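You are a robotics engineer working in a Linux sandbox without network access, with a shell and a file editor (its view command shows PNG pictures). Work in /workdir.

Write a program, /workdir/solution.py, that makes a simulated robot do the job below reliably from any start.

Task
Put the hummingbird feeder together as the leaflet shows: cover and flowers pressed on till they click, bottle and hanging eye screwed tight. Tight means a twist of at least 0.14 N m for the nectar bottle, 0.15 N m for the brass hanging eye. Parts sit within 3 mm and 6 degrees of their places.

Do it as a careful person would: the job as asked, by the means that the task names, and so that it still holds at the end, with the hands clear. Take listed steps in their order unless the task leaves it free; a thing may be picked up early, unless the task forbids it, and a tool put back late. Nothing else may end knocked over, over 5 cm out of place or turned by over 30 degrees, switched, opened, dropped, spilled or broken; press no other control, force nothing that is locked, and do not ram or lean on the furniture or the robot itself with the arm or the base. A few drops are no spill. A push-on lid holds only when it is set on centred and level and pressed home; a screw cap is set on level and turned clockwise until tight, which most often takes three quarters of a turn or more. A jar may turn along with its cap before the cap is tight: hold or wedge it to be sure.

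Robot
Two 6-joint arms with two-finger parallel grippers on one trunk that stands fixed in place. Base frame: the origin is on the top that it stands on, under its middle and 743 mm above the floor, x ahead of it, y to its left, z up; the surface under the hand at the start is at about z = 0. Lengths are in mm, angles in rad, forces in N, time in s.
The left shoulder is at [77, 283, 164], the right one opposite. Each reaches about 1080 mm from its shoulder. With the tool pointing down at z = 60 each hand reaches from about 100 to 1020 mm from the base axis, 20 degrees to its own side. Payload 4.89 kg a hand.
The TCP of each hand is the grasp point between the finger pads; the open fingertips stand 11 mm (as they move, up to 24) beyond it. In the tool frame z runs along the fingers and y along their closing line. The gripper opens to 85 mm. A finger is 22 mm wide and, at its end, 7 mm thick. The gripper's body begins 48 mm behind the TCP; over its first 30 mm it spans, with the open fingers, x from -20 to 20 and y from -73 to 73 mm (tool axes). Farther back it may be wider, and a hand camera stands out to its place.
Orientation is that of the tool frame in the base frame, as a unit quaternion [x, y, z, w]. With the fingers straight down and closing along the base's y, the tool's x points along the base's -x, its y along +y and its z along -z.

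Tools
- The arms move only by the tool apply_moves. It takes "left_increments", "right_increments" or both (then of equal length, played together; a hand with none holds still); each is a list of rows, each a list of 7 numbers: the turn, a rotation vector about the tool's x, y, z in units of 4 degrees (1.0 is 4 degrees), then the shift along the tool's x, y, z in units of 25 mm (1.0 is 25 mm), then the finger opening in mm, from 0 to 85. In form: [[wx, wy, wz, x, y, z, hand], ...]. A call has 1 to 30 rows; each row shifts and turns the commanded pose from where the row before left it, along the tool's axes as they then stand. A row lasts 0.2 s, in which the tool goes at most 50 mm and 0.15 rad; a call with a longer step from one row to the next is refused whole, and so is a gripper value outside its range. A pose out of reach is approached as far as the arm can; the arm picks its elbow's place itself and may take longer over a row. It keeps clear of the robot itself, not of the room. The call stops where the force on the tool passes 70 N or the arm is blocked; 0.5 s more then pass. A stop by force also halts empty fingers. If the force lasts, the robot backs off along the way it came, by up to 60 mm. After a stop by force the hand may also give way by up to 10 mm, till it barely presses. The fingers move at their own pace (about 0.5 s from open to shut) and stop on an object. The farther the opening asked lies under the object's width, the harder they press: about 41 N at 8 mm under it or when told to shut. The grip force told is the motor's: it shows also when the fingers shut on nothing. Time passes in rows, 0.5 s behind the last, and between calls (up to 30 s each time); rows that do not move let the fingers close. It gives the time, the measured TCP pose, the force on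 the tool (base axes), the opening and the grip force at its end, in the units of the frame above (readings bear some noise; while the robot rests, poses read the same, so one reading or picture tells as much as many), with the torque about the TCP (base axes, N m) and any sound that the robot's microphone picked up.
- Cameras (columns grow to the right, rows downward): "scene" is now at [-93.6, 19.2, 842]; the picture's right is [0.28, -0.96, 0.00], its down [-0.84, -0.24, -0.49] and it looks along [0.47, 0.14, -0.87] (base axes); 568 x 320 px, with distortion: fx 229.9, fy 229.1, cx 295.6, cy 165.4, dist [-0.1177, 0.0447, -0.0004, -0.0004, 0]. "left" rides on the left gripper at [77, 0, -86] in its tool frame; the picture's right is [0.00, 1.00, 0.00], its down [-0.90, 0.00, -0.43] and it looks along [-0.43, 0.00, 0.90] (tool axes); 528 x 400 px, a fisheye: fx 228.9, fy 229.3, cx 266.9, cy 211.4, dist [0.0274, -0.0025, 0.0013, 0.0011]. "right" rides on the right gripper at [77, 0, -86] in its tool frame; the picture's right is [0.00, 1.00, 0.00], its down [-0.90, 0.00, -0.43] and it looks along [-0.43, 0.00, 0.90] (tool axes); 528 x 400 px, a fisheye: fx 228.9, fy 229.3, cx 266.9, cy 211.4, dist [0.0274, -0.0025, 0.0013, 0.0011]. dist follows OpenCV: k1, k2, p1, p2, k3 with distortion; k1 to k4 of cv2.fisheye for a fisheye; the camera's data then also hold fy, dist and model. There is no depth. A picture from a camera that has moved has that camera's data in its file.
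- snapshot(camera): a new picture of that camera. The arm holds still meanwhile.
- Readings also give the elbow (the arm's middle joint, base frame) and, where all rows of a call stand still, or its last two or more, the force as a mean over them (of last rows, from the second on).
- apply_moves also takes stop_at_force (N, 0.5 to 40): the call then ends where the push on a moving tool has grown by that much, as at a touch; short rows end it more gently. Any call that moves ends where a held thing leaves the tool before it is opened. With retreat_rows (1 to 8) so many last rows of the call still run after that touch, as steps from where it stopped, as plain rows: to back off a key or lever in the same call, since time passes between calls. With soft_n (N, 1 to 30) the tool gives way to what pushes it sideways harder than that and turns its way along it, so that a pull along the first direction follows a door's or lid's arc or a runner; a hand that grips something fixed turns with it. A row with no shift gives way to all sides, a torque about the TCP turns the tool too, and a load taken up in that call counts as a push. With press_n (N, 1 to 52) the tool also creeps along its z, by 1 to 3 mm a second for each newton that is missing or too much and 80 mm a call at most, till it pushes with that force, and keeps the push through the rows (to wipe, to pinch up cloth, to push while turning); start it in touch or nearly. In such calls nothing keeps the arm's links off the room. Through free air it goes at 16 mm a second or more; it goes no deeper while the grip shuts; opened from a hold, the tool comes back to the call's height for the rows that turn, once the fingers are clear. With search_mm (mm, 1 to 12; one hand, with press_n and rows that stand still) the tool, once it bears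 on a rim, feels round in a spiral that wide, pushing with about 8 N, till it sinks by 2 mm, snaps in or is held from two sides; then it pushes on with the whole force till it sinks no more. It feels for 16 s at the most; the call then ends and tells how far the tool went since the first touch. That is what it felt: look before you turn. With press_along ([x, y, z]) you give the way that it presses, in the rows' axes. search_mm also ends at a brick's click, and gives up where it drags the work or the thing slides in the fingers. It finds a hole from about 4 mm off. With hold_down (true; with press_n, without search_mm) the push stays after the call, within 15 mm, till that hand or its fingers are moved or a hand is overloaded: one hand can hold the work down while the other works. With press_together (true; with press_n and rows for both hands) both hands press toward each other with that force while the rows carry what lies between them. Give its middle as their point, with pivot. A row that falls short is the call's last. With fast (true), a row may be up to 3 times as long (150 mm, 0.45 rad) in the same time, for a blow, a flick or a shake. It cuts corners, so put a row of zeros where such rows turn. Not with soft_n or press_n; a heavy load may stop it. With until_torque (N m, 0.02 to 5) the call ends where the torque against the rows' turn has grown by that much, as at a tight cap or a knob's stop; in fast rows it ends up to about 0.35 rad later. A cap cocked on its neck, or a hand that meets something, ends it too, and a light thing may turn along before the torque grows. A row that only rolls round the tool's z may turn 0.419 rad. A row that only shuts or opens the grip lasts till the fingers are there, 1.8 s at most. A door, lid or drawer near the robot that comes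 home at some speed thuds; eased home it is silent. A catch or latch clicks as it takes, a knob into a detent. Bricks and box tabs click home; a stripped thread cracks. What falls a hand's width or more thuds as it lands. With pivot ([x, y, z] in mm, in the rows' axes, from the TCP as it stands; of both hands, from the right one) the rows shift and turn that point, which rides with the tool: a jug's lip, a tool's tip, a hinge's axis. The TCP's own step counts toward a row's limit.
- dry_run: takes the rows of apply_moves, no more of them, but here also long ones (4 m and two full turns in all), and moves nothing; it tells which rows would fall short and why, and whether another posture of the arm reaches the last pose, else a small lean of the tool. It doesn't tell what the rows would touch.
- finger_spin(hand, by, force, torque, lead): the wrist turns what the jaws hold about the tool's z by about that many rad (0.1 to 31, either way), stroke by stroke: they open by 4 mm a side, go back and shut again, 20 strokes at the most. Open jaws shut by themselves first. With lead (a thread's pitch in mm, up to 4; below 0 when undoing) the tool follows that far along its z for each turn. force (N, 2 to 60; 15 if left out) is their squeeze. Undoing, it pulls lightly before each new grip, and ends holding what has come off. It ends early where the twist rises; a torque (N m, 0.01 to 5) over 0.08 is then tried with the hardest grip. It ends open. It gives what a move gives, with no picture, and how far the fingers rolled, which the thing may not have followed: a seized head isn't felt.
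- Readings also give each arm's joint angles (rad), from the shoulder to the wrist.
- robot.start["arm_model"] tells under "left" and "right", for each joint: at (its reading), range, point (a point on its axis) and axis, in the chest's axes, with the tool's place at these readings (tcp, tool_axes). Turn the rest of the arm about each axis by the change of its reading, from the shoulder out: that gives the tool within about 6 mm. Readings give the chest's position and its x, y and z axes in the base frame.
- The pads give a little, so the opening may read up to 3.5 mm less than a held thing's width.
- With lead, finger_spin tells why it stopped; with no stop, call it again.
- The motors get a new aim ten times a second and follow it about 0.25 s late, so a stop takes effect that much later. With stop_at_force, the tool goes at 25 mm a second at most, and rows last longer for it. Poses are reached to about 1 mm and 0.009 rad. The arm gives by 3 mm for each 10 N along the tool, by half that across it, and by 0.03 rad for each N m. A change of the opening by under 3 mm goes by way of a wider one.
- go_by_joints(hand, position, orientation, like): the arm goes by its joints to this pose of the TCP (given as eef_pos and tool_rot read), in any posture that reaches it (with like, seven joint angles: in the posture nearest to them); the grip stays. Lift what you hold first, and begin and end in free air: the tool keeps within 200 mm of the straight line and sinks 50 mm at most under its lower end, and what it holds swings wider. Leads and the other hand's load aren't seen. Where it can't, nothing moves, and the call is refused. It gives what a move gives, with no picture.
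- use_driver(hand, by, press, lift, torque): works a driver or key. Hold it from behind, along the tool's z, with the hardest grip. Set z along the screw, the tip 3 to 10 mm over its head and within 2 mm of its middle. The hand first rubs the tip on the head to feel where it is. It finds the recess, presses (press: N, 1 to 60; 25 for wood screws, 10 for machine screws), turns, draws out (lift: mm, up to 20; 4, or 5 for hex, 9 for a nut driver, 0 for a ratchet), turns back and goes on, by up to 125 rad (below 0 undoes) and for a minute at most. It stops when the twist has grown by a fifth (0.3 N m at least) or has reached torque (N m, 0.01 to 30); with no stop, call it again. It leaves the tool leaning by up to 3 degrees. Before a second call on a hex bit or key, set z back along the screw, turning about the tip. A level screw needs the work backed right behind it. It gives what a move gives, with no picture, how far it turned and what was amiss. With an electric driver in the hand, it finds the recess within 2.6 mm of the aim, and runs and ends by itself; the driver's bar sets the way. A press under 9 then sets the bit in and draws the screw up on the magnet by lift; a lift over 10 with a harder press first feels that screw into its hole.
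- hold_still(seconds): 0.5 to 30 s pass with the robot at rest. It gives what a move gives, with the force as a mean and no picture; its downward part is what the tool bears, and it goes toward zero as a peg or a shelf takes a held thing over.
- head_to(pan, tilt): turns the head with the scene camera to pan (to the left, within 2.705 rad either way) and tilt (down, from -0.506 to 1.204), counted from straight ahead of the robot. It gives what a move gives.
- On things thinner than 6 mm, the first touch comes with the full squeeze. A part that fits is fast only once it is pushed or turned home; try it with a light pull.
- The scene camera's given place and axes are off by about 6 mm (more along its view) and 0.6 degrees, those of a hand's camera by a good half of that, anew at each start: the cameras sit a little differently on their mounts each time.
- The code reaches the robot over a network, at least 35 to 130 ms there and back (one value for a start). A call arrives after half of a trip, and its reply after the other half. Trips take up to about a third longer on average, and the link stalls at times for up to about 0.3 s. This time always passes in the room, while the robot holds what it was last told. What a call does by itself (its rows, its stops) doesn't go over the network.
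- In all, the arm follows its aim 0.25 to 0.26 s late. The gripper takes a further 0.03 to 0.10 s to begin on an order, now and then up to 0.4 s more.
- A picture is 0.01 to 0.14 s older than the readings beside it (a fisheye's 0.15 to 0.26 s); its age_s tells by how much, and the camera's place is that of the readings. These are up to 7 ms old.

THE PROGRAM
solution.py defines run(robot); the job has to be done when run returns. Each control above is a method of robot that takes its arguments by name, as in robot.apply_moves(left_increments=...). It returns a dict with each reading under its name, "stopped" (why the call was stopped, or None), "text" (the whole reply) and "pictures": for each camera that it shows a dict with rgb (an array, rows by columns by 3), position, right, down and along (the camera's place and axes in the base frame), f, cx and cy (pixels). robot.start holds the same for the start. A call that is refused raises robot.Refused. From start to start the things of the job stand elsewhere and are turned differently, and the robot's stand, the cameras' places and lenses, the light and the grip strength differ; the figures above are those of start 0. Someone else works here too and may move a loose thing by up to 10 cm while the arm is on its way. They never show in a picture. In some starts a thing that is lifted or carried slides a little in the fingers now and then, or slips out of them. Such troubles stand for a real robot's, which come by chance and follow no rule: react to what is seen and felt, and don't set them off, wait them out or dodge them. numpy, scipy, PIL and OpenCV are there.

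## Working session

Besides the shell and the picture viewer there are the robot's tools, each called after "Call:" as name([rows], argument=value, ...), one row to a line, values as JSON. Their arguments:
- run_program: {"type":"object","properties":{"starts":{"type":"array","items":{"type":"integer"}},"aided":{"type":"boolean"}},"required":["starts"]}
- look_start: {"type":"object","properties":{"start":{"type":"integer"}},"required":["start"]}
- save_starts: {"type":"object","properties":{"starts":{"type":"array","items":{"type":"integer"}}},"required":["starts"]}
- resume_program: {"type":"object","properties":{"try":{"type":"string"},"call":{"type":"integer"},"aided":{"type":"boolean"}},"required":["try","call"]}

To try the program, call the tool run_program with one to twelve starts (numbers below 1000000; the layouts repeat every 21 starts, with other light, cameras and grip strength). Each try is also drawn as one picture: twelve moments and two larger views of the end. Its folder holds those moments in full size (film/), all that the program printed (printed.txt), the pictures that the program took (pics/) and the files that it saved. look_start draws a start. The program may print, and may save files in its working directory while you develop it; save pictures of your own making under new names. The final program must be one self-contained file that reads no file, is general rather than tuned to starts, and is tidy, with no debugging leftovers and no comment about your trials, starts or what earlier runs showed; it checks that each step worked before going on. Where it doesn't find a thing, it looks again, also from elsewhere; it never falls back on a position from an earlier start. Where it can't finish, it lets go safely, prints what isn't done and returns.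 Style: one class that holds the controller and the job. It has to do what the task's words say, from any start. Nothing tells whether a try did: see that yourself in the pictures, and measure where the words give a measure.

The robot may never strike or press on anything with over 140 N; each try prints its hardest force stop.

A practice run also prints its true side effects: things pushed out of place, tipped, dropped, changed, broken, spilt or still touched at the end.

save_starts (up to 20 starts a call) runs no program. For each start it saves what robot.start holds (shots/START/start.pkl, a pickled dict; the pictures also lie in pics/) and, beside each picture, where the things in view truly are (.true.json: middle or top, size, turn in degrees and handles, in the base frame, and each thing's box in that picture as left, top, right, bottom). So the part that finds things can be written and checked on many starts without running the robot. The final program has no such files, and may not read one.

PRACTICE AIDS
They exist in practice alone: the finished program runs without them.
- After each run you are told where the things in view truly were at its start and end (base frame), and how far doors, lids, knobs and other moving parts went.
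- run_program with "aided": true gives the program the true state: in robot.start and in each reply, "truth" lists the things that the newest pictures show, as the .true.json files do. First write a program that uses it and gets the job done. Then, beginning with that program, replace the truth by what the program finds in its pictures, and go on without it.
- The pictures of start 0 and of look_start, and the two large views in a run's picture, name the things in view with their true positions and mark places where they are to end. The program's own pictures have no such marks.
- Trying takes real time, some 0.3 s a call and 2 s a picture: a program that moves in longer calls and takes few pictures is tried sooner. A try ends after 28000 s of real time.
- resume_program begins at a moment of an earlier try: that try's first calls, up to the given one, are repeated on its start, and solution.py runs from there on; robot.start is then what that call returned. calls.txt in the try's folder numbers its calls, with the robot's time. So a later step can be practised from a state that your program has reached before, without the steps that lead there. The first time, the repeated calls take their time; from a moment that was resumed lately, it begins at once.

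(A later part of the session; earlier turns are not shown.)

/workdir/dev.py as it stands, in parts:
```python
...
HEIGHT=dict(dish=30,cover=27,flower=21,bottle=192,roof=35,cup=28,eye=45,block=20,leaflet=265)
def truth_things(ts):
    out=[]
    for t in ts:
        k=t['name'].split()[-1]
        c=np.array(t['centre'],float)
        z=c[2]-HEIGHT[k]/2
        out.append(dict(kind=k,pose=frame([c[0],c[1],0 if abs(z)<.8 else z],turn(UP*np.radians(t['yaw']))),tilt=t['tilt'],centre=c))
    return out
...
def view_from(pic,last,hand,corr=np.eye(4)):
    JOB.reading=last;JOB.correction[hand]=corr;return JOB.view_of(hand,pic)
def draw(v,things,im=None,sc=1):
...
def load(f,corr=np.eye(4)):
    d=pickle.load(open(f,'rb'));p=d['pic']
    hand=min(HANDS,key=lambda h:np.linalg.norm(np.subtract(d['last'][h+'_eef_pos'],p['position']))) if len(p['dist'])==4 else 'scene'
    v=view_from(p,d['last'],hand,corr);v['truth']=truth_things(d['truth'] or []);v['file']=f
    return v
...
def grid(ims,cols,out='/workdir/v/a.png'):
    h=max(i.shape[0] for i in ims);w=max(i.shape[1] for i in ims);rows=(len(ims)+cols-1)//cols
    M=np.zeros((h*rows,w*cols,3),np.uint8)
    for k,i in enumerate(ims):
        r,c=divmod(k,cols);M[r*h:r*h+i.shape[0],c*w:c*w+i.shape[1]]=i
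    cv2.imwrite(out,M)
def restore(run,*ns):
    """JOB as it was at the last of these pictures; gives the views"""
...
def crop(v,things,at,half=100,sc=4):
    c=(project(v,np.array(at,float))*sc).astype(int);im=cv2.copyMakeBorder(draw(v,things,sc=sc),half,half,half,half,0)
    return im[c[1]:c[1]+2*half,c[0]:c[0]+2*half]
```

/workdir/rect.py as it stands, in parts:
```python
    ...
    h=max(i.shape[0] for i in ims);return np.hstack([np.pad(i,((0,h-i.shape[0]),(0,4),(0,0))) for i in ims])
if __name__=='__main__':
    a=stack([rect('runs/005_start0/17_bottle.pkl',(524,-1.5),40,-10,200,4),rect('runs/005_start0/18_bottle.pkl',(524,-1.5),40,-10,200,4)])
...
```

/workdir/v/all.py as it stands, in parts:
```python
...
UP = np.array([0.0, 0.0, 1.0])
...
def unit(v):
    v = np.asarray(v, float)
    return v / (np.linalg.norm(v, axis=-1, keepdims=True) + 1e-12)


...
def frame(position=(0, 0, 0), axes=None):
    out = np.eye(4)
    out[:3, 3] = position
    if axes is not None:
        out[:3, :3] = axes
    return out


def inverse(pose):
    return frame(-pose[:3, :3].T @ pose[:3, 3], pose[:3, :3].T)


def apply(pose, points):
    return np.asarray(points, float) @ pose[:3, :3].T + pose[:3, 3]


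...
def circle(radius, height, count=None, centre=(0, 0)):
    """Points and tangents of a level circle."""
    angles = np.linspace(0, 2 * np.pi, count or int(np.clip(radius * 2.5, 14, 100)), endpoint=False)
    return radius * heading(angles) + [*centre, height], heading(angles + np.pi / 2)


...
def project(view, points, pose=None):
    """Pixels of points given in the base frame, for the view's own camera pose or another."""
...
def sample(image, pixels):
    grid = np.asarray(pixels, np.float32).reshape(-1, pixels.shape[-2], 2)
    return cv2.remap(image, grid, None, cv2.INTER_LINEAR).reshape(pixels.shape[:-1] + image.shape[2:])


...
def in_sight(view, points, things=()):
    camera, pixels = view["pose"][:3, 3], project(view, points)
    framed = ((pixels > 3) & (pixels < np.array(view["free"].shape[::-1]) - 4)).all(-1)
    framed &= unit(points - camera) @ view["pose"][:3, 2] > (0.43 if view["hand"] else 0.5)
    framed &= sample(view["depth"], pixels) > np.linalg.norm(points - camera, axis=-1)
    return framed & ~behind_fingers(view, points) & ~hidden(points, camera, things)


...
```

```bash
cd /workdir && ls runs/023_start0 | grep -v pkl; grep -n "" runs/023_start0/printed.txt | sed -n 1,175p | cut -c1-170
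```

```text
calls.txt
film
film.png
pics
printed.txt
solution.py
1:54s c23 p10 SURVEY [] cov(295,285) blo(304,-118) roo(274,477) dis(302,98) lea(622,374 y-98) cup(148,198) bot(529,-9) flo(163,80) flo(170,-5) flo(377,-208) eye(451,301) 
2:82s c26 p11  feeder True (302.3 100.0) moved2.2 err(2.3 -0.0 -0.0) t0 dyaw1
3:88s c28 p12  feeder True (300.9 95.4) moved4.8 err(0.9 -4.6 -0.0) t0 dyaw-0
4:92s c30 p13  feeder True (296.5 99.1) moved5.7 err(-3.5 -0.9 -0.0) t0 dyaw-0
5:96s c32 p14  feeder True (298.4 103.3) moved4.6 err(-1.6 3.3 -0.0) t0 dyaw-0
6:96s c32 p14 CAL right (0.5 2.8 8.9) (-1.4 0.5 -1.7) err(0.1 -0.2 -0.0) t0 dyaw0
7:106s c35 p15  rec cover 1 True (296.0 287.5 0.0) tilt0 moved1.2 err(0.0 0.5 -0.6) t0 dyaw-0
8:109s c38 p16  rec cover 2 True (296.2 287.5 0.0) tilt0 moved0.2 err(0.2 0.5 -0.6) t0 dyaw-0
9:121s c46 p16 GRIP cover right w39.0 lean0 roll-0.0 (0.2 0.0 16.1)
10:126s c49 p17  held cover shift (0.8 0.5 0.2) deg (-0.2 -0.4 -0.0) err(-0.7 -0.1 -0.1) t0 dyaw-1
11:126s c49 p17  feeder True (299.9 100.8) moved1.0 err(-0.1 0.8 -0.0) t0 dyaw0
12:128s c50 p17 FEEL cover (299.9 100.8 23.0)
13:134s c52 p17   low f2.5 (299.7 99.5 24.4)  (-0.2 1.5 -0.5)
14:135s c53 p17 HEARD ['snap']
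15:135s c53 p17   low f4.0 (299.7 99.5 22.7) stop (0.4 0.1 -1.7)
16:141s c57 p18  feeder True (299.6 98.9) moved1.9 err(-0.4 -0.1 -0.6) t0 dyaw0
17:141s c57 p18 INSPECT cover 0.11264304120507873 err(-0.4 -0.1 -0.6) t0 dyaw0 real252
18:145s c59 p19  rec flower 1 True (165.4 84.4 -0.0) tilt0 moved4.7 err(-0.6 0.4 0.2) t0
19:149s c62 p20  rec flower 2 True (165.8 84.4 -0.0) tilt0 moved0.4 err(-0.2 0.4 0.2) t0
20:162s c69 p20 GRIP flower right w27.2 lean0 roll0.5 (0.5 0.0 19.5)
21:168s c72 p21  held flower shift (-0.0 0.6 0.1) deg (-0.0 -0.2 -0.0) err(-0.4 0.4 -0.3) t1
22:168s c72 p21  feeder True (299.6 99.4) moved0.5 err(-0.4 0.4 -0.6) t0 dyaw0
23:170s c73 p21 FEEL flower (301.4 53.4 25.0)
24:176s c76 p21   low f2.5 (301.1 52.6 32.4) stop (0.5 1.6 1.1)
25:181s c80 p21   low f2.5 (302.9 54.0 32.6) stop (0.0 -0.4 -0.1)
26:185s c83 p21   low f2.5 (301.5 53.1 27.6)  (0.0 0.9 -0.3)
27:188s c84 p21 HEARD ['snap']
28:188s c84 p21   low f4.0 (301.9 52.7 24.6) stop (-0.9 1.0 -1.0)
29:193s c88 p22  feeder True (299.6 98.1) moved1.3 err(-0.4 0.1 -0.6) t0 dyaw0
30:193s c88 p22 INSPECT flower 1.011367725533102 err(-0.6 0.1 -0.8) t0 real328
31:196s c90 p23  rec flower 1 True (171.4 0.7 -0.0) tilt0 moved5.7 err(-0.6 0.7 0.2) t0
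32:201s c93 p24  rec flower 2 True (171.8 0.5 0.0) tilt0 moved0.4 err(-0.2 0.5 0.3) t0
33:209s c97 p24 GRIP flower right w27.3 lean0 roll-0.2 (-0.4 0.0 19.3)
34:216s c100 p25  held flower shift (-0.0 0.3 -0.3) deg (0.0 -0.4 -0.0) err(0.0 0.5 -0.5) t0
35:216s c100 p25  feeder True (299.9 98.9) moved0.9 err(-0.1 0.9 -0.6) t0 dyaw0
36:218s c101 p25 FEEL flower (298.1 144.9 25.0)
37:224s c103 p25   low f2.5 (298.0 145.4 26.9)  (0.2 -0.9 1.4)
38:226s c104 p25 HEARD ['snap']
39:226s c104 p25   low f4.0 (298.3 145.1 25.6) stop (-0.8 1.0 1.3)
40:232s c108 p26  feeder True (300.0 100.3) moved1.4 err(0.0 1.3 -0.6) t0 dyaw1
41:232s c108 p26 INSPECT flower 0.29731525923309476 err(-0.0 1.3 -0.7) t0 real392
42:235s c110 p27  rec flower 1 True (379.4 -199.4 0.0) tilt0 moved8.3 err(0.4 0.6 0.3) t0
43:241s c113 p28  rec flower 2 True (379.3 -199.7 0.0) tilt0 moved0.2 err(0.3 0.3 0.3) t0
44:252s c117 p28 GRIP flower right w27.8 lean0 roll-0.5 (0.1 0.0 18.3)
45:258s c120 p29  held flower shift (0.1 0.1 0.6) deg (-0.0 -0.4 -0.0) err(0.5 0.7 -1.0) t1
46:258s c120 p29  feeder True (300.4 99.3) moved1.1 err(0.4 0.3 -0.6) t0 dyaw0
47:260s c121 p29 FEEL flower (346.4 101.2 25.0)
48:268s c125 p29   low f2.5 (346.4 101.2 26.8)  (0.1 0.3 0.5)
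49:270s c126 p29 HEARD ['snap']
50:270s c126 p29   low f4.0 (346.8 101.2 24.6) stop (-0.4 -1.1 1.0)
51:276s c130 p30  feeder True (299.8 98.8) moved0.8 err(-0.2 -0.2 -0.6) t0 dyaw1
52:276s c130 p30 INSPECT flower 0.035819688928302895 err(-0.2 -0.1 -0.7) t0 real459
53:286s c133 p31  feeder True (299.3 99.6) moved1.0 err(-0.7 0.6 -0.6) t0 dyaw1
54:291s c135 p32  feeder True (298.4 98.3) moved1.6 err(-1.6 -0.7 -0.6) t0 dyaw0
55:295s c137 p33  feeder True (299.3 97.6) moved1.2 err(-0.7 -1.4 -0.6) t0 dyaw1
56:299s c139 p34  feeder True (300.5 97.8) moved1.1 err(0.5 -1.2 -0.6) t0 dyaw1
57:299s c139 p34 CAL left (0.5 0.2 1.5) (-0.4 1.3 2.9) err(-0.6 -0.4 -0.0) t0 dyaw0
58:305s c141 p35  rec flower 1 True (210.6 -217.6 -0.0) tilt0 moved6.0 err(-0.4 -0.6 0.2) t0
59:309s c144 p36  rec flower 2 True (210.2 -217.3 -0.0) tilt0 moved0.5 err(-0.8 -0.3 0.2) t0
60:317s c147 p36 GRIP flower left w27.5 lean0 roll0.1 (-0.4 0.0 19.4)
61:324s c150 p37  held flower shift (0.1 -0.5 0.7) deg (0.0 0.4 -0.0) err(0.3 -0.1 -0.7) t1
62:324s c150 p37  feeder True (299.5 98.3) moved0.2 err(-0.5 -0.7 -0.6) t0 dyaw1
63:326s c151 p37 FEEL flower (253.5 96.3 25.0)
64:331s c154 p37   low f2.5 (255.5 96.6 32.9) stop (-0.4 -0.4 0.1)
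65:336s c158 p37   low f2.5 (252.9 95.7 33.3) stop (0.0 0.5 1.2)
66:341s c161 p37   low f2.5 (253.5 96.7 27.8)  (0.2 0.1 0.1)
67:343s c162 p37 HEARD ['snap']
68:343s c162 p37   low f4.0 (254.0 97.5 24.5) stop (-1.1 0.3 -2.0)
69:348s c166 p38  feeder True (299.6 99.0) moved0.6 err(-0.4 -0.0 -0.6) t0 dyaw0
70:348s c166 p38 INSPECT flower 0.5339819929686342 err(-0.4 0.3 -0.8) t0 real550
71:356s c169 p39  rec bottle 1 True (526.0 -0.0 -0.0) tilt0 moved9.1 err(2.0 2.0 -0.0) t0
72:360s c172 p40  rec bottle 2 True (526.0 -0.4 -0.0) tilt0 moved0.4 err(2.0 1.6 -0.0) t0
73:368s c177 p40 GRIP bottle right w23.8 lean0 roll0.0 (-0.3 0.0 20.7)
74:378s c181 p41  held bottle shift (-0.5 0.1 3.5) deg (0.0 0.9 -0.0) err(-3.0 -1.3 -4.0) t1
75:378s c181 p41  feeder True (299.2 98.6) moved0.5 err(-0.8 -0.4 -0.6) t0 dyaw-0
76:380s c182 p41 FEEL bottle (299.2 98.6 34.0)
77:388s c186 p41   low f2.5 (299.4 99.2 40.6)  (1.2 -0.3 -1.5)
78:395s c187 p41   tw 5.24 roll-1.04 T0.05 (297.8 94.5 36.4) (-2.4 -3.0 2.6) 
79:399s c188 p41   tw 1.66 roll-2.69 T-0.01 (297.7 100.3 35.0) (-1.0 2.0 2.8) 
80:416s c196 p41   tw 5.40 roll-0.83 T0.02 (298.5 95.2 33.4) (-1.1 -1.0 2.3) 
81:420s c197 p41   tw 1.87 roll-2.69 T-0.01 (297.5 99.5 32.8) (-1.3 2.5 4.7) 
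82:437s c205 p41   tw 5.39 roll-0.21 T-0.05 (299.5 96.7 30.7) (1.5 2.0 0.2) stop
83:439s c206 p41   tw 0.15 roll-0.35 T0.18 (298.0 96.0 30.3) (-1.3 -1.0 5.3) 
84:440s c207 p41   tw 0.07 roll-0.43 T0.22 (298.9 96.1 30.3) (0.8 -1.1 7.2) 
85:441s c208 p41   tw 0.00 roll-0.43 T0.18 (298.9 96.1 30.3) (-1.1 -1.6 7.6) 
86:443s c209 p41   tw 0.00 roll-0.43 T0.15 (298.8 96.2 30.3) (-0.9 1.2 4.4) 
87:444s c210 p41   tw 0.00 roll-0.43 T0.15 (298.9 96.1 30.3) (0.1 -0.7 7.2) 
88:446s c211 p41   tw 0.08 roll-0.51 T0.21 (298.8 96.1 30.2) (-0.3 -1.0 5.3) 
89:447s c212 p41   tw 0.00 roll-0.51 T0.21 (298.8 96.1 30.2) (0.1 -1.1 7.5) 
90:448s c213 p41   tw 0.00 roll-0.51 T0.20 (298.8 96.1 30.2) (-0.2 -0.6 4.2) 
91:449s c214 p41   tw 0.00 roll-0.51 T0.14 (298.8 96.1 30.2) (-1.0 -1.0 7.7) 
92:450s c215 p41   tw 0.06 roll-0.56 T0.29 (298.8 96.1 30.2) (-0.3 -0.8 5.8) 
93:452s c216 p41   tw 0.00 roll-0.56 T0.23 (298.8 96.1 30.2) (-0.7 -1.2 6.8) 
94:453s c217 p41   tw 0.00 roll-0.56 T0.20 (298.8 96.2 30.2) (-0.1 -1.7 8.2) 
95:454s c218 p41   tw 0.00 roll-0.57 T0.15 (298.8 96.2 30.2) (-0.3 0.1 7.3) 
96:460s c222 p42  feeder True (298.0 96.5) moved2.5 err(0.0 -0.5 -0.6) t0 dyaw0 rod(298.0 96.5)
97:460s c222 p42 INSPECT bottle -1.4173182490472556 err(0.0 -0.5 -0.0) t0 real724
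98:466s c224 p43  rec roof 1 True (275.8 480.3 -0.0) tilt0 moved2.6 err(-0.2 0.3 -0.7) t0
99:470s c227 p44  rec roof 2 False (275.8 480.3 -0.0) tilt0 moved0.0 err(-0.2 0.3 -0.7) t0
100:Trying again: the rain roof is no longer where it was
101:473s c229 p45  rec roof 1 True (275.9 480.0 -0.0) tilt0 moved0.3 err(-0.1 0.0 -0.7) t0
102:476s c231 p46  rec roof 2 False (275.9 480.0 -0.0) tilt0 moved0.0 err(-0.1 0.0 -0.7) t0
103:Trying again: the rain roof is no longer where it was
104:478s c233 p47  rec roof 1 True (275.6 479.6 -0.0) tilt0 moved0.5 err(-0.4 -0.4 -0.7) t0
105:481s c235 p48  rec roof 2 False (275.6 479.6 -0.0) tilt0 moved0.0 err(-0.4 -0.4 -0.7) t0
106:Trying again: the rain roof is no longer where it was
107:484s c237 p49  rec roof 1 True (275.9 480.0 -0.0) tilt0 moved0.5 err(-0.1 -0.0 -0.7) t0
108:486s c239 p50  rec roof 2 False (275.9 480.0 -0.0) tilt0 moved0.0 err(-0.1 -0.0 -0.7) t0
109:Trying again: the rain roof is no longer where it was
110:489s c241 p51  rec roof 1 True (276.1 479.9 -0.0) tilt0 moved0.2 err(0.1 -0.1 -0.7) t0
111:492s c243 p52  rec roof 2 False (276.1 479.9 -0.0) tilt0 moved0.0 err(0.1 -0.1 -0.7) t0
112:Trying again: the rain roof is no longer where it was
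113:495s c245 p53  rec roof 1 True (275.5 479.3 -0.0) tilt0 moved0.9 err(-0.5 -0.7 -0.7) t0
114:498s c247 p54  rec roof 2 True (275.8 479.7 -0.0) tilt0 moved0.5 err(-0.2 -0.3 -0.7) t0
115:508s c253 p54 GRIP roof right w24.5 lean11 roll0.7 (-0.1 0.0 21.1)
116:510s c255 p55  held roof shift (-0.7 0.2 0.8) deg (0.2 0.2 -0.0) err(-0.9 0.5 -0.7) t0
117:522s c262 p55   low f2.5 (299.0 316.8 -0.6) stop (0.9 0.1 -0.2)
118:525s c264 p55 PUT roof (299.0 316.8 -0.6) tilt0
119:527s c266 p56  rec roof 1 True (298.8 315.7 -0.0) tilt0 moved1.1 err(-0.2 -0.3 -0.7) t0
120:530s c268 p57  rec roof 2 True (299.1 315.9 -0.0) tilt0 moved0.4 err(0.1 -0.1 -0.7) t0
121:537s c271 p57 GRIP roof right w25.7 lean0 roll0.2 (0.6 0.0 18.8)
122:545s c275 p58  held roof shift (-0.5 0.2 1.2) deg (-0.2 0.0 -0.0) err(0.1 0.3 -1.0) t0
123:545s c275 p58  feeder True (298.4 97.2) moved0.8 err(0.4 0.2 -0.6) t0 dyaw0 rod(298.1 96.7)
124:548s c276 p58 FEEL roof (298.1 96.7 156.0)
125:556s c280 p58   low f2.5 (298.5 96.6 199.0)  (0.3 1.5 -0.9)
126:560s c281 p58   low f3.0 (297.3 97.1 160.1)  (1.1 -0.1 -0.7)
127:564s c282 p58   low f4.0 (298.1 97.1 155.1) stop (-1.0 -0.9 -0.2)
128:570s c286 p59  feeder True (298.3 97.4) moved0.2 err(0.3 0.4 -0.6) t0 dyaw0 rod(297.6 96.4)
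129:570s c286 p59 INSPECT roof -0.5012984434217174 err(0.0 -0.1 -0.6) t0 real883
130:577s c289 p60  rec cup 1 True (149.8 199.8 -0.0) tilt0 moved2.6 err(-1.2 -0.2 -0.0) t0
131:584s c293 p61  rec cup 2 True (150.1 199.6 -0.0) tilt0 moved0.4 err(-0.9 -0.4 -0.0) t0
132:593s c298 p61 GRIP cup right w46.3 lean0 roll0.1 (0.4 0.0 11.4)
133:601s c301 p62  held cup shift (-0.2 0.2 -6.4) deg (-0.1 -2.8 -0.0) err(0.1 -0.3 -2.6) t0
134:601s c301 p62  feeder False (298.3 97.4) moved0.0 err(0.3 0.4 -0.6) t0 dyaw0 rod(297.6 96.4)
135:604s c303 p63  held cup shift (-0.0 0.1 -2.2) deg (0.1 1.3 0.0) err(-0.3 -0.2 -0.8) t3
136:604s c303 p63  feeder False (298.3 97.4) moved0.0 err(0.3 0.4 -0.6) t0 dyaw0 rod(297.6 96.4)
137:608s c305 p64  held cup shift (0.1 0.1 0.2) deg (0.1 0.3 0.0) err(-0.1 -0.0 0.2) t2
138:608s c305 p64  feeder False (298.3 97.4) moved0.0 err(0.3 0.4 -0.6) t0 dyaw0 rod(297.6 96.4)
139:611s c307 p65  held cup shift (0.0 -0.1 -0.7) deg (0.0 0.1 0.0) err(-1.1 0.1 0.4) t1
140:611s c307 p65  feeder False (298.3 97.4) moved0.0 err(0.3 0.4 -0.6) t0 dyaw0 rod(297.6 96.4)
141:Trying again: the feeder is not to be seen
142:613s c309 p66  held cup shift (-0.1 -0.1 0.1) deg (0.1 -0.1 0.0) err(-0.9 0.2 0.2) t1
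143:627s c316 p66   low f2.5 (344.9 276.5 0.4) stop (0.0 -1.0 0.2)
144:630s c318 p66 PUT cup (344.9 276.5 0.4) tilt0
145:634s c320 p67  rec cup 1 True (345.7 276.4 -0.0) tilt0 moved0.8 err(0.7 -0.6 -0.0) t0
146:637s c322 p68  rec cup 2 True (345.3 276.7 0.0) tilt0 moved0.5 err(0.3 -0.3 0.0) t0
147:646s c326 p68 GRIP cup right w47.8 lean0 roll-0.7 (0.5 0.0 10.7)
148:651s c329 p69  held cup shift (0.4 0.3 0.3) deg (0.2 -1.1 0.0) err(-0.7 0.4 -0.5) t0
149:651s c329 p69  feeder False (298.3 97.4) moved0.0 err(0.3 0.4 -0.6) t0 dyaw0 rod(297.6 96.4)
150:654s c331 p70  held cup shift (0.1 0.1 -0.5) deg (0.1 0.0 0.0) err(-0.3 -0.2 -0.5) t1
151:654s c331 p70  feeder False (298.3 97.4) moved0.0 err(0.3 0.4 -0.6) t0 dyaw0 rod(297.6 96.4)
152:657s c333 p71  held cup shift (0.1 -0.0 0.3) deg (-0.0 0.1 -0.0) err(-0.1 0.1 -0.5) t1
153:657s c333 p71  feeder False (298.3 97.4) moved0.0 err(0.3 0.4 -0.6) t0 dyaw0 rod(297.6 96.4)
154:660s c335 p72  held cup shift (0.1 0.0 -0.2) deg (0.0 -0.0 -0.0) err(-0.8 -0.1 -0.1) t1
155:660s c335 p72  feeder False (298.3 97.4) moved0.0 err(0.3 0.4 -0.6) t0 dyaw0 rod(297.6 96.4)
156:Trying again: the feeder is not to be seen
157:662s c337 p73  held cup shift (-0.0 -0.0 -0.2) deg (-0.0 -0.0 -0.0) err(-0.8 -0.1 0.1) t1
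158:676s c344 p73   low f2.5 (347.1 275.9 0.4) stop (-0.3 -0.2 0.4)
159:679s c346 p73 PUT cup (347.1 275.9 0.4) tilt0
160:683s c348 p74  rec cup 1 True (347.3 276.1 -0.0) tilt0 moved0.3 err(-0.7 0.1 -0.0) t0
161:687s c350 p75  rec cup 2 True (347.3 276.1 -0.0) tilt0 moved0.1 err(-0.7 0.1 -0.0) t0
162:695s c354 p75 GRIP cup right w47.1 lean0 roll0.0 (0.1 0.0 11.2)
163:702s c357 p76  held cup shift (0.1 0.3 -0.1) deg (0.0 -1.1 0.0) err(-0.7 0.4 0.1) t0
164:702s c357 p76  feeder False (298.3 97.4) moved0.0 err(0.3 0.4 -0.6) t0 dyaw0 rod(297.6 96.4)
165:705s c359 p77  held cup shift (-0.1 -0.0 0.2) deg (0.1 -0.0 0.0) err(-0.8 0.0 0.4) t1
166:705s c359 p77  feeder False (298.3 97.4) moved0.0 err(0.3 0.4 -0.6) t0 dyaw0 rod(297.6 96.4)
167:708s c361 p78  held cup shift (0.0 -0.0 0.1) deg (0.0 0.1 0.0) err(-0.5 -0.5 0.1) t1
168:708s c361 p78  feeder False (298.3 97.4) moved0.0 err(0.3 0.4 -0.6) t0 dyaw0 rod(297.6 96.4)
169:711s c363 p79  held cup shift (0.1 -0.1 -0.4) deg (0.0 -0.0 0.0) err(-0.4 -0.3 0.4) t1
170:711s c363 p79  feeder False (298.3 97.4) moved0.0 err(0.3 0.4 -0.6) t0 dyaw0 rod(297.6 96.4)
171:Trying again: the feeder is not to be seen
172:713s c365 p80  held cup shift (0.0 0.0 -0.2) deg (0.0 0.0 0.0) err(-0.4 -0.4 0.5) t1
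173:726s c370 p80   low f2.5 (347.3 275.5 1.2) stop (0.3 0.0 -0.1)
174:729s c372 p80 PUT cup (347.3 275.5 1.2) tilt0
175:738s c375 p81  rec cup 1 True (347.5 275.9 -0.0) tilt0 moved0.5 err(0.5 -0.1 -0.0) t0
```

```bash
cd /workdir && cat > t13.py <<'E'
exec(open('dev.py').read())
ims=[]
for run,n in (('023_start0',39),('023_start0',40),('023_start0',41),('023_start0',42)):
    v,=restore(run,n)
    T=[t for t in v['truth'] if t['kind']=='bottle'][0]
    print(n,T['centre'],T['tilt'])
    p=frame(T['centre']-96*UP)
    ims.append(draw(v,[('bottle',p)],sc=2))
grid(ims,2)
E
python t13.py
```

```text
39 [524.  -2.  96.] 0
40 [524.  -2.  96.] 0
41 [233.  78. 167.] 1
42 [298.  97. 130.] 0
```

View /workdir/v/a.png

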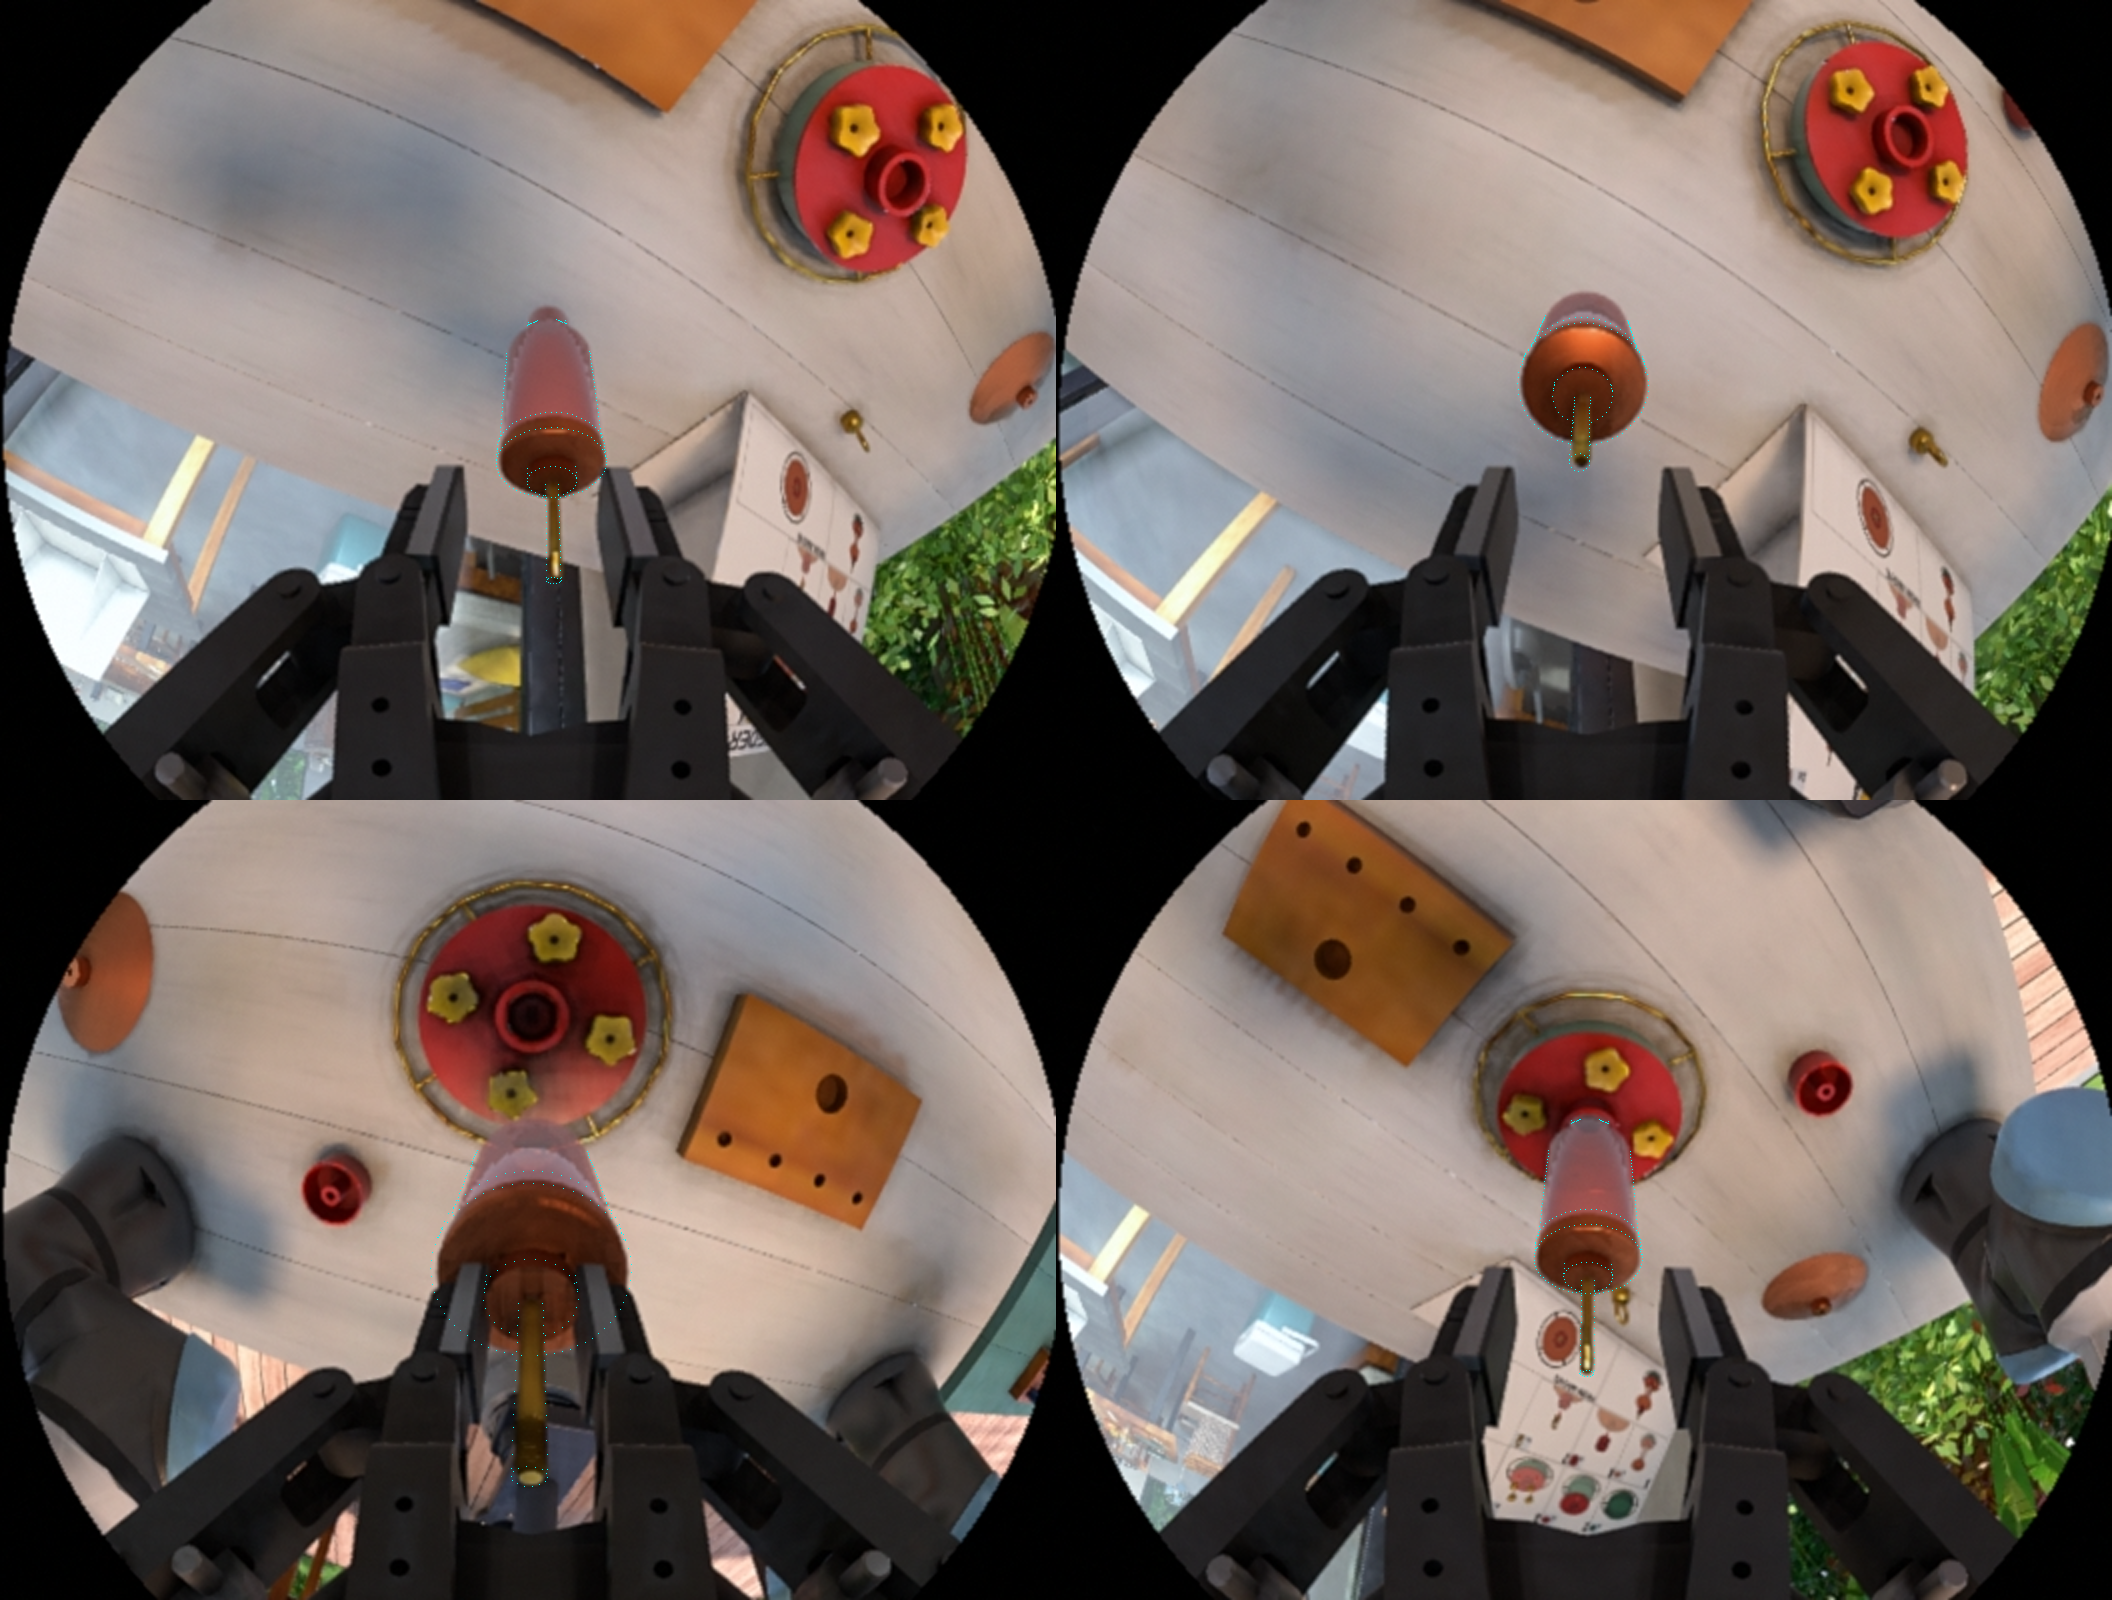

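```bash
cd /workdir && cat > t13.py <<'E'
exec(open('dev.py').read())
ims=[]
for run,n in (('023_start0',39),('023_start0',40),('023_start0',41),('023_start0',42),('023_start7',114),('023_start7',116)):
    v,=restore(run,n)
    T=[t for t in v['truth'] if t['kind']=='bottle'][0]
    print(n,T['centre'],T['tilt'])
    p=frame(T['centre']-96*UP)
    ims.append(crop(v,[('bottle',p)],p[:3,3]+125*UP,half=330,sc=3 if n in(41,116) else 6))
grid(ims,3)
E
python t13.py
```

```text
39 [524.  -2.  96.] 0
40 [524.  -2.  96.] 0
41 [233.  78. 167.] 1
42 [298.  97. 130.] 0
114 [502.  28.  96.] 0
116 [244. 117. 169.] 0
```

View /workdir/v/a.png

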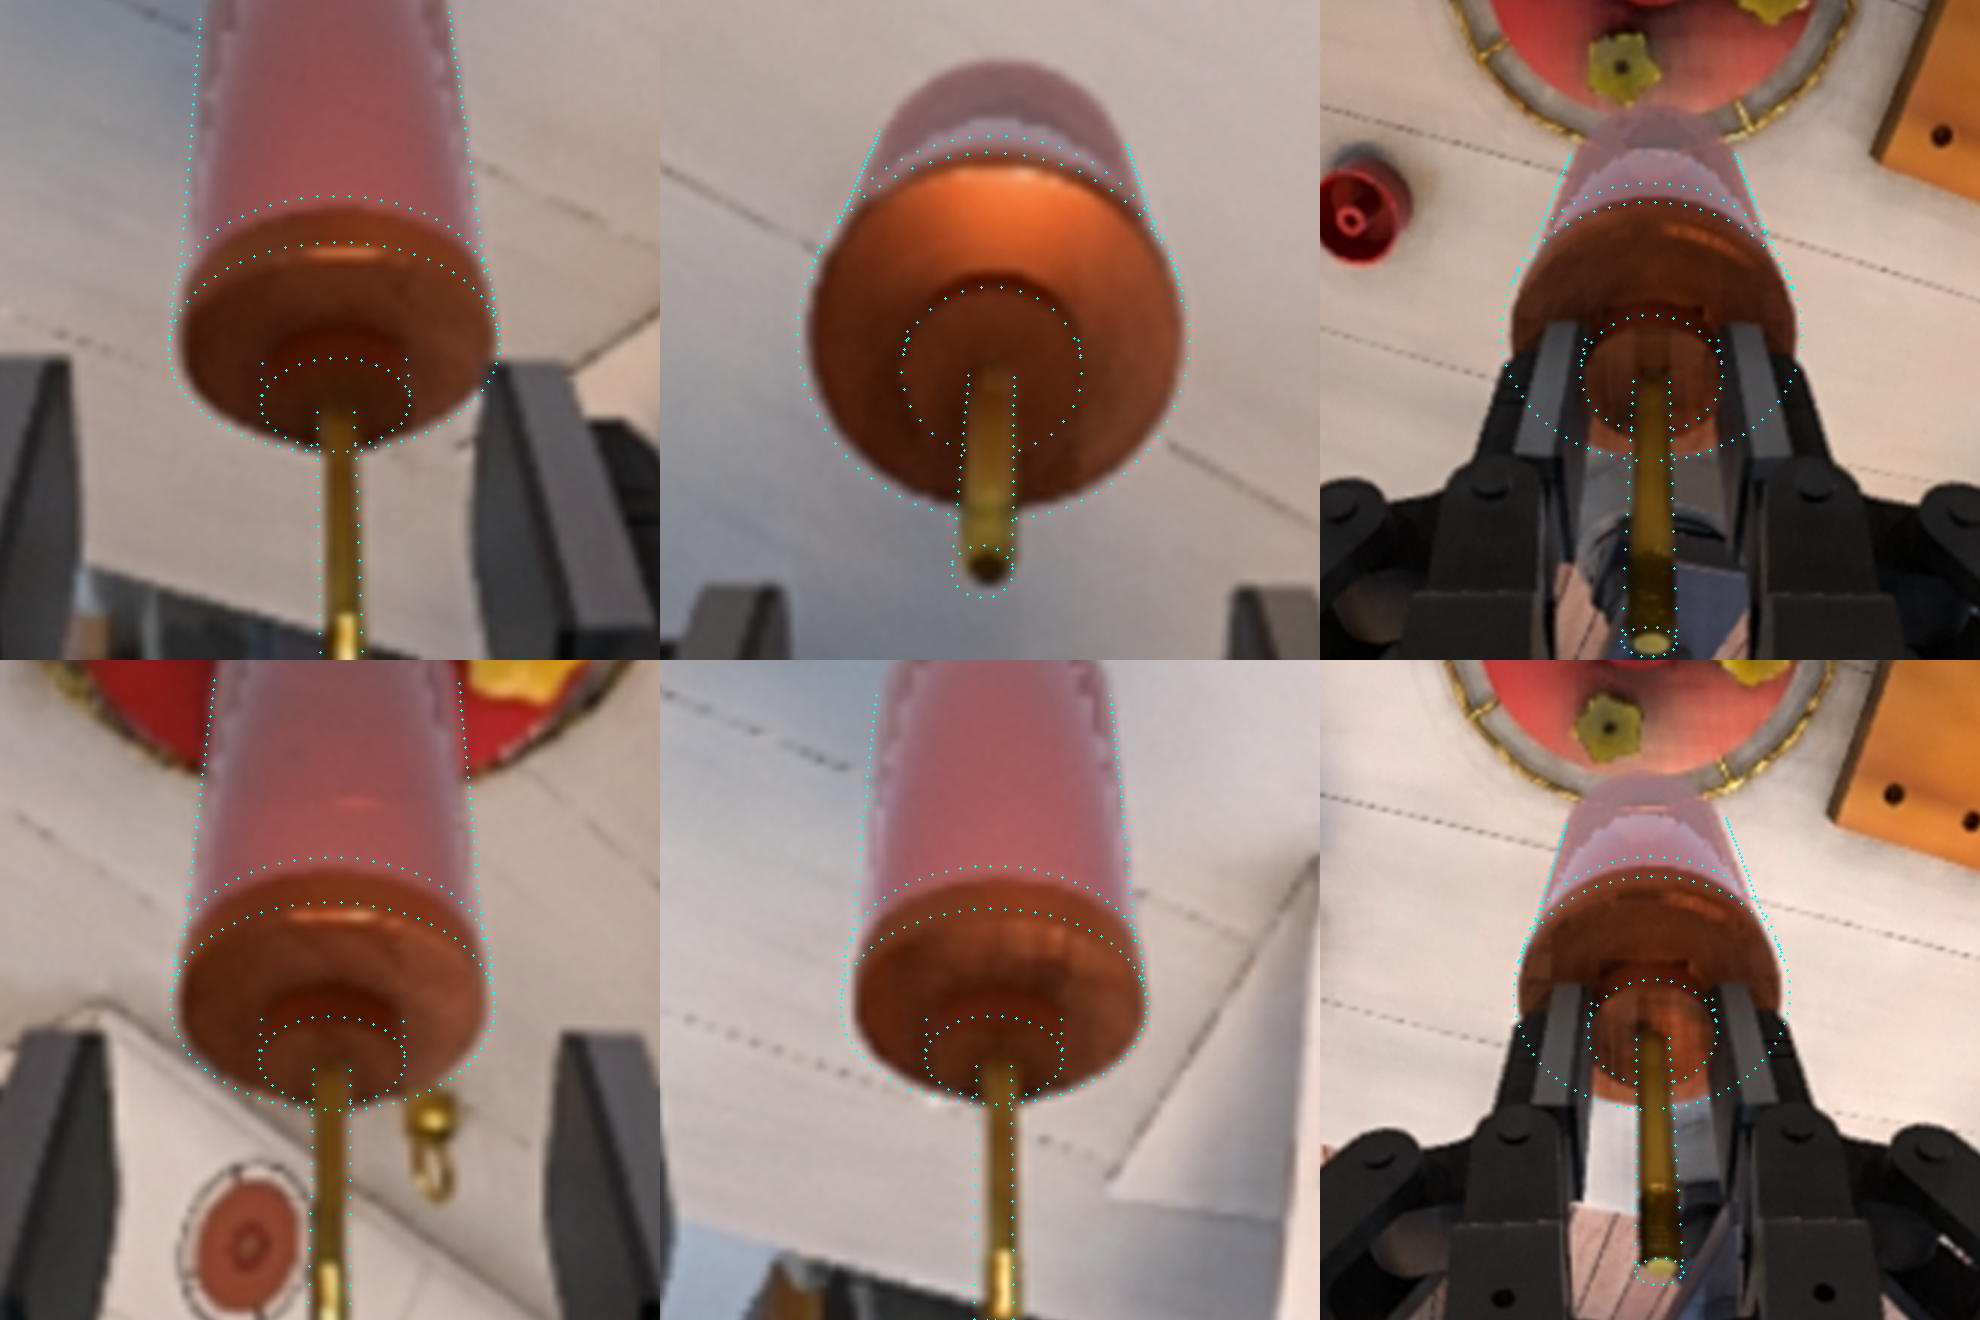

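```bash
cd /workdir && cat > t14.py <<'E'
exec(open('dev.py').read())
# measure circles (r,z) of a kind from truth poses
def collect(kind,runs,maxd=260,held=None):
    out=[]
    for run in runs:
        for f in sorted(glob.glob(f'runs/{run}/*.pkl')):
            d=pickle.load(open(f,'rb'))
            if d['hand']=='scene' or np.allclose(d['corr'],np.eye(4)):continue
            T=[t for t in truth_things(d['truth']) if t['kind']==kind and t['tilt']==0]
            for t in T:
                dist=np.linalg.norm(t['centre']+HEIGHT[kind]*.25*UP-d['pic']['position'])
                if dist<maxd:
                    v=view_from(d['pic'],d['last'],d['hand'],d['corr']);v['f']=f
                    p=frame(t['centre']-HEIGHT[kind]/2*UP)
                    out.append((v,p,dist))
    return out
def scan(kind,data,r0,z0,dr=3,dz=4,near=None):
    rs=np.arange(-dr,dr+.1,.25)+r0;zs=np.arange(-dz,dz+.1,.25)+z0;S=np.zeros((len(rs),len(zs)))
    for v,p,dist in data:
        P,T=circle(r0,z0,60);cam=apply(inverse(p),v['pose'][:3,3])
        ok=in_sight(v,apply(p,P*[1.03,1.03,1]),[SimpleNamespace(kind=kind,pose=p)])
        if ok.sum()<3:continue
        u=unit(P[ok]*[1,1,0]);T=T[ok]
        Q=apply(p,rs[:,None,None,None]*u+zs[None,:,None,None]*UP)
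        px=project(v,Q);n=unit(project(v,Q+.1*T)-px)[...,::-1]*[1,-1]
        S+=np.minimum(np.linalg.norm(sample(v['tones'],px+n*.8)-sample(v['tones'],px-n*.8),axis=-1),.3).sum(-1)
    i,j=np.unravel_index(S.argmax(),S.shape);print(kind,(r0,z0),'->',rs[i],zs[j],f'{S.max():.1f} vs med {np.median(S):.1f}')
    return S
if __name__=='__main__':
    D=collect('bottle',['023_start0','023_start7','022_start0'],300)
    print([(v['f'][-15:],int(d)) for v,p,d in D])
    D=[d for d in D if '023_start7' in d[0]['f'] and int(d[0]['f'][-7:-4])<119 or '023_start0' in d[0]['f'] and int(d[0]['f'][-7:-4])<59]
    ims=[]
    for c in ((26.5,122),(26,130),(12,140),(12,131),(3,192),(26,40),(13,0)):
        S=scan('bottle',D,*c);ims.append(cv2.resize((S/S.max()*255).astype(np.uint8),None,fx=8,fy=8,interpolation=0)[...,None].repeat(3,2))
    grid(ims,4)
E
python t14.py
```

```text
[('_start0/017.pkl', 253), ('_start0/019.pkl', 299), ('_start0/021.pkl', 242), ('_start0/022.pkl', 292), ('_start0/025.pkl', 275), ('_start0/028.pkl', 286), ('_start0/029.pkl', 221), ('_start0/039.pkl', 229), ('_start0/040.pkl', 187), ('_start0/042.pkl', 233), ('_start0/043.pkl', 228), ('_start0/044.pkl', 274), ('_start0/045.pkl', 228), ('_start0/046.pkl', 275), ('_start0/047.pkl', 281), ('_start0/048.pkl', 275), ('_start0/049.pkl', 228), ('_start0/050.pkl', 274), ('_start0/051.pkl', 229), ('_start0/052.pkl', 274), ('_start0/053.pkl', 281), ('_start0/054.pkl', 276), ('_start0/055.pkl', 291), ('_start0/056.pkl', 111), ('_start0/057.pkl', 149), ('_start0/058.pkl', 242), ('_start0/059.pkl', 237), ('_start0/060.pkl', 191), ('_start0/061.pkl', 170), ('_start0/062.pkl', 196), ('_start0/063.pkl', 248), ('_start0/064.pkl', 296), ('_start0/067.pkl', 202), ('_start0/068.pkl', 181), ('_start0/069.pkl', 195), ('_start0/070.pkl',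 247), ('_start0/071.pkl', 297), ('_start0/074.pkl', 169), ('_start0/075.pkl', 113), ('_start0/076.pkl', 196), ('_start0/077.pkl', 246), ('_start0/078.pkl', 297), ('_start0/081.pkl', 231), ('_start0/082.pkl', 180), ('_start0/083.pkl', 194), ('_start0/084.pkl', 246), ('_start0/085.pkl', 296), ('_start0/088.pkl', 204), ('_start0/089.pkl', 184), ('_start0/090.pkl', 196), ('_start0/091.pkl', 245), ('_start0/092.pkl', 297), ('_start0/095.pkl', 170), ('_start0/096.pkl', 115), ('_start0/097.pkl', 196), ('_start0/098.pkl', 246), ('_start0/099.pkl', 296), ('_start0/102.pkl', 232), ('_start0/103.pkl', 181), ('_start0/104.pkl', 197), ('_start0/105.pkl', 247), ('_start0/106.pkl', 294), ('_start7/015.pkl', 256), ('_start7/017.pkl', 256), ('_start7/018.pkl', 79), ('_start7/019.pkl', 128), ('_start7/020.pkl', 178), ('_start7/021.pkl', 227), ('_start7/022.pkl', 85), ('_start7/023.pkl', 130), ('_start7/024.pkl', 270), ('_start7/025.pkl', 276), ('_start7/026.pkl', 224), ('_start7/027.pkl', 140), ('_start7/028.pkl', 195), ('_start7/029.pkl', 164), ('_start7/030.pkl', 87), ('_start7/031.pkl', 203), ('_start7/032.pkl', 157), ('_start7/033.pkl', 246), ('_start7/034.pkl', 208), ('_start7/035.pkl', 169), ('_start7/036.pkl', 217), ('_start7/037.pkl', 237), ('_start7/038.pkl', 81), ('_start7/039.pkl', 146), ('_start7/040.pkl', 228), ('_start7/041.pkl', 175), ('_start7/042.pkl', 99), ('_start7/043.pkl', 157), ('_start7/044.pkl', 88), ('_start7/045.pkl', 226), ('_start7/046.pkl', 184), ('_start7/114.pkl', 235), ('_start7/115.pkl', 188), ('_start7/116.pkl', 122), ('_start7/117.pkl', 237), ('_start7/124.pkl', 242), ('_start7/125.pkl', 242), ('_start7/126.pkl', 245), ('_start7/127.pkl', 203), ('_start7/128.pkl', 220), ('_start7/129.pkl', 195), ('_start7/130.pkl', 230), ('_start7/131.pkl', 229), ('_start7/132.pkl',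 195), ('_start7/133.pkl', 229), ('_start7/134.pkl', 230), ('_start7/135.pkl', 195), ('_start7/136.pkl', 230), ('_start7/137.pkl', 230), ('_start7/138.pkl', 197), ('_start7/139.pkl', 230), ('_start7/140.pkl', 229), ('_start7/141.pkl', 198), ('_start7/142.pkl', 231), ('_start7/143.pkl', 229), ('_start7/144.pkl', 196), ('_start7/145.pkl', 230), ('_start7/146.pkl', 230), ('_start7/147.pkl', 194), ('_start7/148.pkl', 230), ('_start7/149.pkl', 229), ('_start7/150.pkl', 196), ('_start7/151.pkl', 195), ('_start7/152.pkl', 202), ('_start7/153.pkl', 196), ('_start7/154.pkl', 230), ('_start7/155.pkl', 231), ('_start7/156.pkl', 127), ('_start7/157.pkl', 230), ('_start7/158.pkl', 232), ('_start7/159.pkl', 127), ('_start7/160.pkl', 231), ('_start7/161.pkl', 231), ('_start7/162.pkl', 126), ('_start7/163.pkl', 230), ('_start7/164.pkl', 230), ('_start7/165.pkl', 128), ('_start7/166.pkl', 229), ('_start7/167.pkl', 231), ('_start7/168.pkl', 127), ('_start7/169.pkl', 228), ('_start7/170.pkl', 230), ('_start7/171.pkl', 262), ('_start7/172.pkl', 230), ('_start7/173.pkl', 230), ('_start7/174.pkl', 262), ('_start7/175.pkl', 233), ('_start7/176.pkl', 231), ('_start7/177.pkl', 259), ('_start7/178.pkl', 228), ('_start7/179.pkl', 229), ('_start7/180.pkl', 263), ('_start7/181.pkl', 230), ('_start7/182.pkl', 232), ('_start7/183.pkl', 263), ('_start7/184.pkl', 230), ('_start7/185.pkl', 230), ('_start7/186.pkl', 196), ('_start7/187.pkl', 230), ('_start7/188.pkl', 231), ('_start7/189.pkl', 194), ('_start7/190.pkl', 231), ('_start7/191.pkl', 230), ('_start7/192.pkl', 197), ('_start7/193.pkl', 231), ('_start7/194.pkl', 230), ('_start7/195.pkl', 196), ('_start7/196.pkl', 195), ('_start7/197.pkl', 230), ('_start7/198.pkl', 196), ('_start7/199.pkl', 230), ('_start7/200.pkl', 230), ('_start7/201.pkl', 128),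 ('_start7/202.pkl', 196), ('_start7/203.pkl', 203), ('_start7/204.pkl', 126), ('_start7/205.pkl', 229), ('_start7/206.pkl', 231), ('_start7/207.pkl', 128), ('_start7/208.pkl', 196), ('_start7/209.pkl', 206), ('_start7/210.pkl', 127), ('_start7/211.pkl', 196), ('_start7/212.pkl', 204), ('_start7/213.pkl', 126), ('_start7/214.pkl', 228), ('_start7/215.pkl', 229), ('_start7/216.pkl', 264), ('_start7/217.pkl', 229), ('_start7/218.pkl', 230), ('_start7/219.pkl', 262), ('_start7/220.pkl', 229), ('_start7/221.pkl', 229), ('_start7/222.pkl', 260), ('_start7/223.pkl', 230), ('_start7/224.pkl', 230), ('_start7/225.pkl', 265), ('_start7/226.pkl', 231), ('_start7/227.pkl', 232), ('_start7/228.pkl', 262), ('_start7/229.pkl', 232), ('_start7/230.pkl', 231), ('_start0/017.pkl', 250), ('_start0/018.pkl', 271), ('_start0/020.pkl', 297), ('_start0/023.pkl', 221), ('_start0/028.pkl', 256), ('_start0/029.pkl', 290), ('_start0/031.pkl', 287), ('_start0/032.pkl', 295), ('_start0/048.pkl', 243), ('_start0/049.pkl', 258), ('_start0/050.pkl', 113), ('_start0/052.pkl', 181), ('_start0/053.pkl', 203), ('_start0/054.pkl', 271), ('_start0/055.pkl', 238), ('_start0/056.pkl', 245), ('_start0/057.pkl', 237), ('_start0/061.pkl', 235), ('_start0/062.pkl', 247), ('_start0/063.pkl', 270), ('_start0/066.pkl', 74), ('_start0/067.pkl', 273), ('_start0/068.pkl', 159)]
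bottle (26.5, 122) -> 26.0 121.25 60.3 vs med 38.1
bottle (26, 130) -> 26.5 129.75 105.1 vs med 66.7
bottle (12, 140) -> 12.25 141.5 45.8 vs med 31.0
bottle (12, 131) -> 11.75 132.75 31.1 vs med 20.9
bottle (3, 192) -> 2.0 191.25 94.3 vs med 46.1
bottle (26, 40) -> 25.75 39.5 66.7 vs med 50.8
bottle (13, 0) -> 13.5 0.75 80.3 vs med 60.3
```

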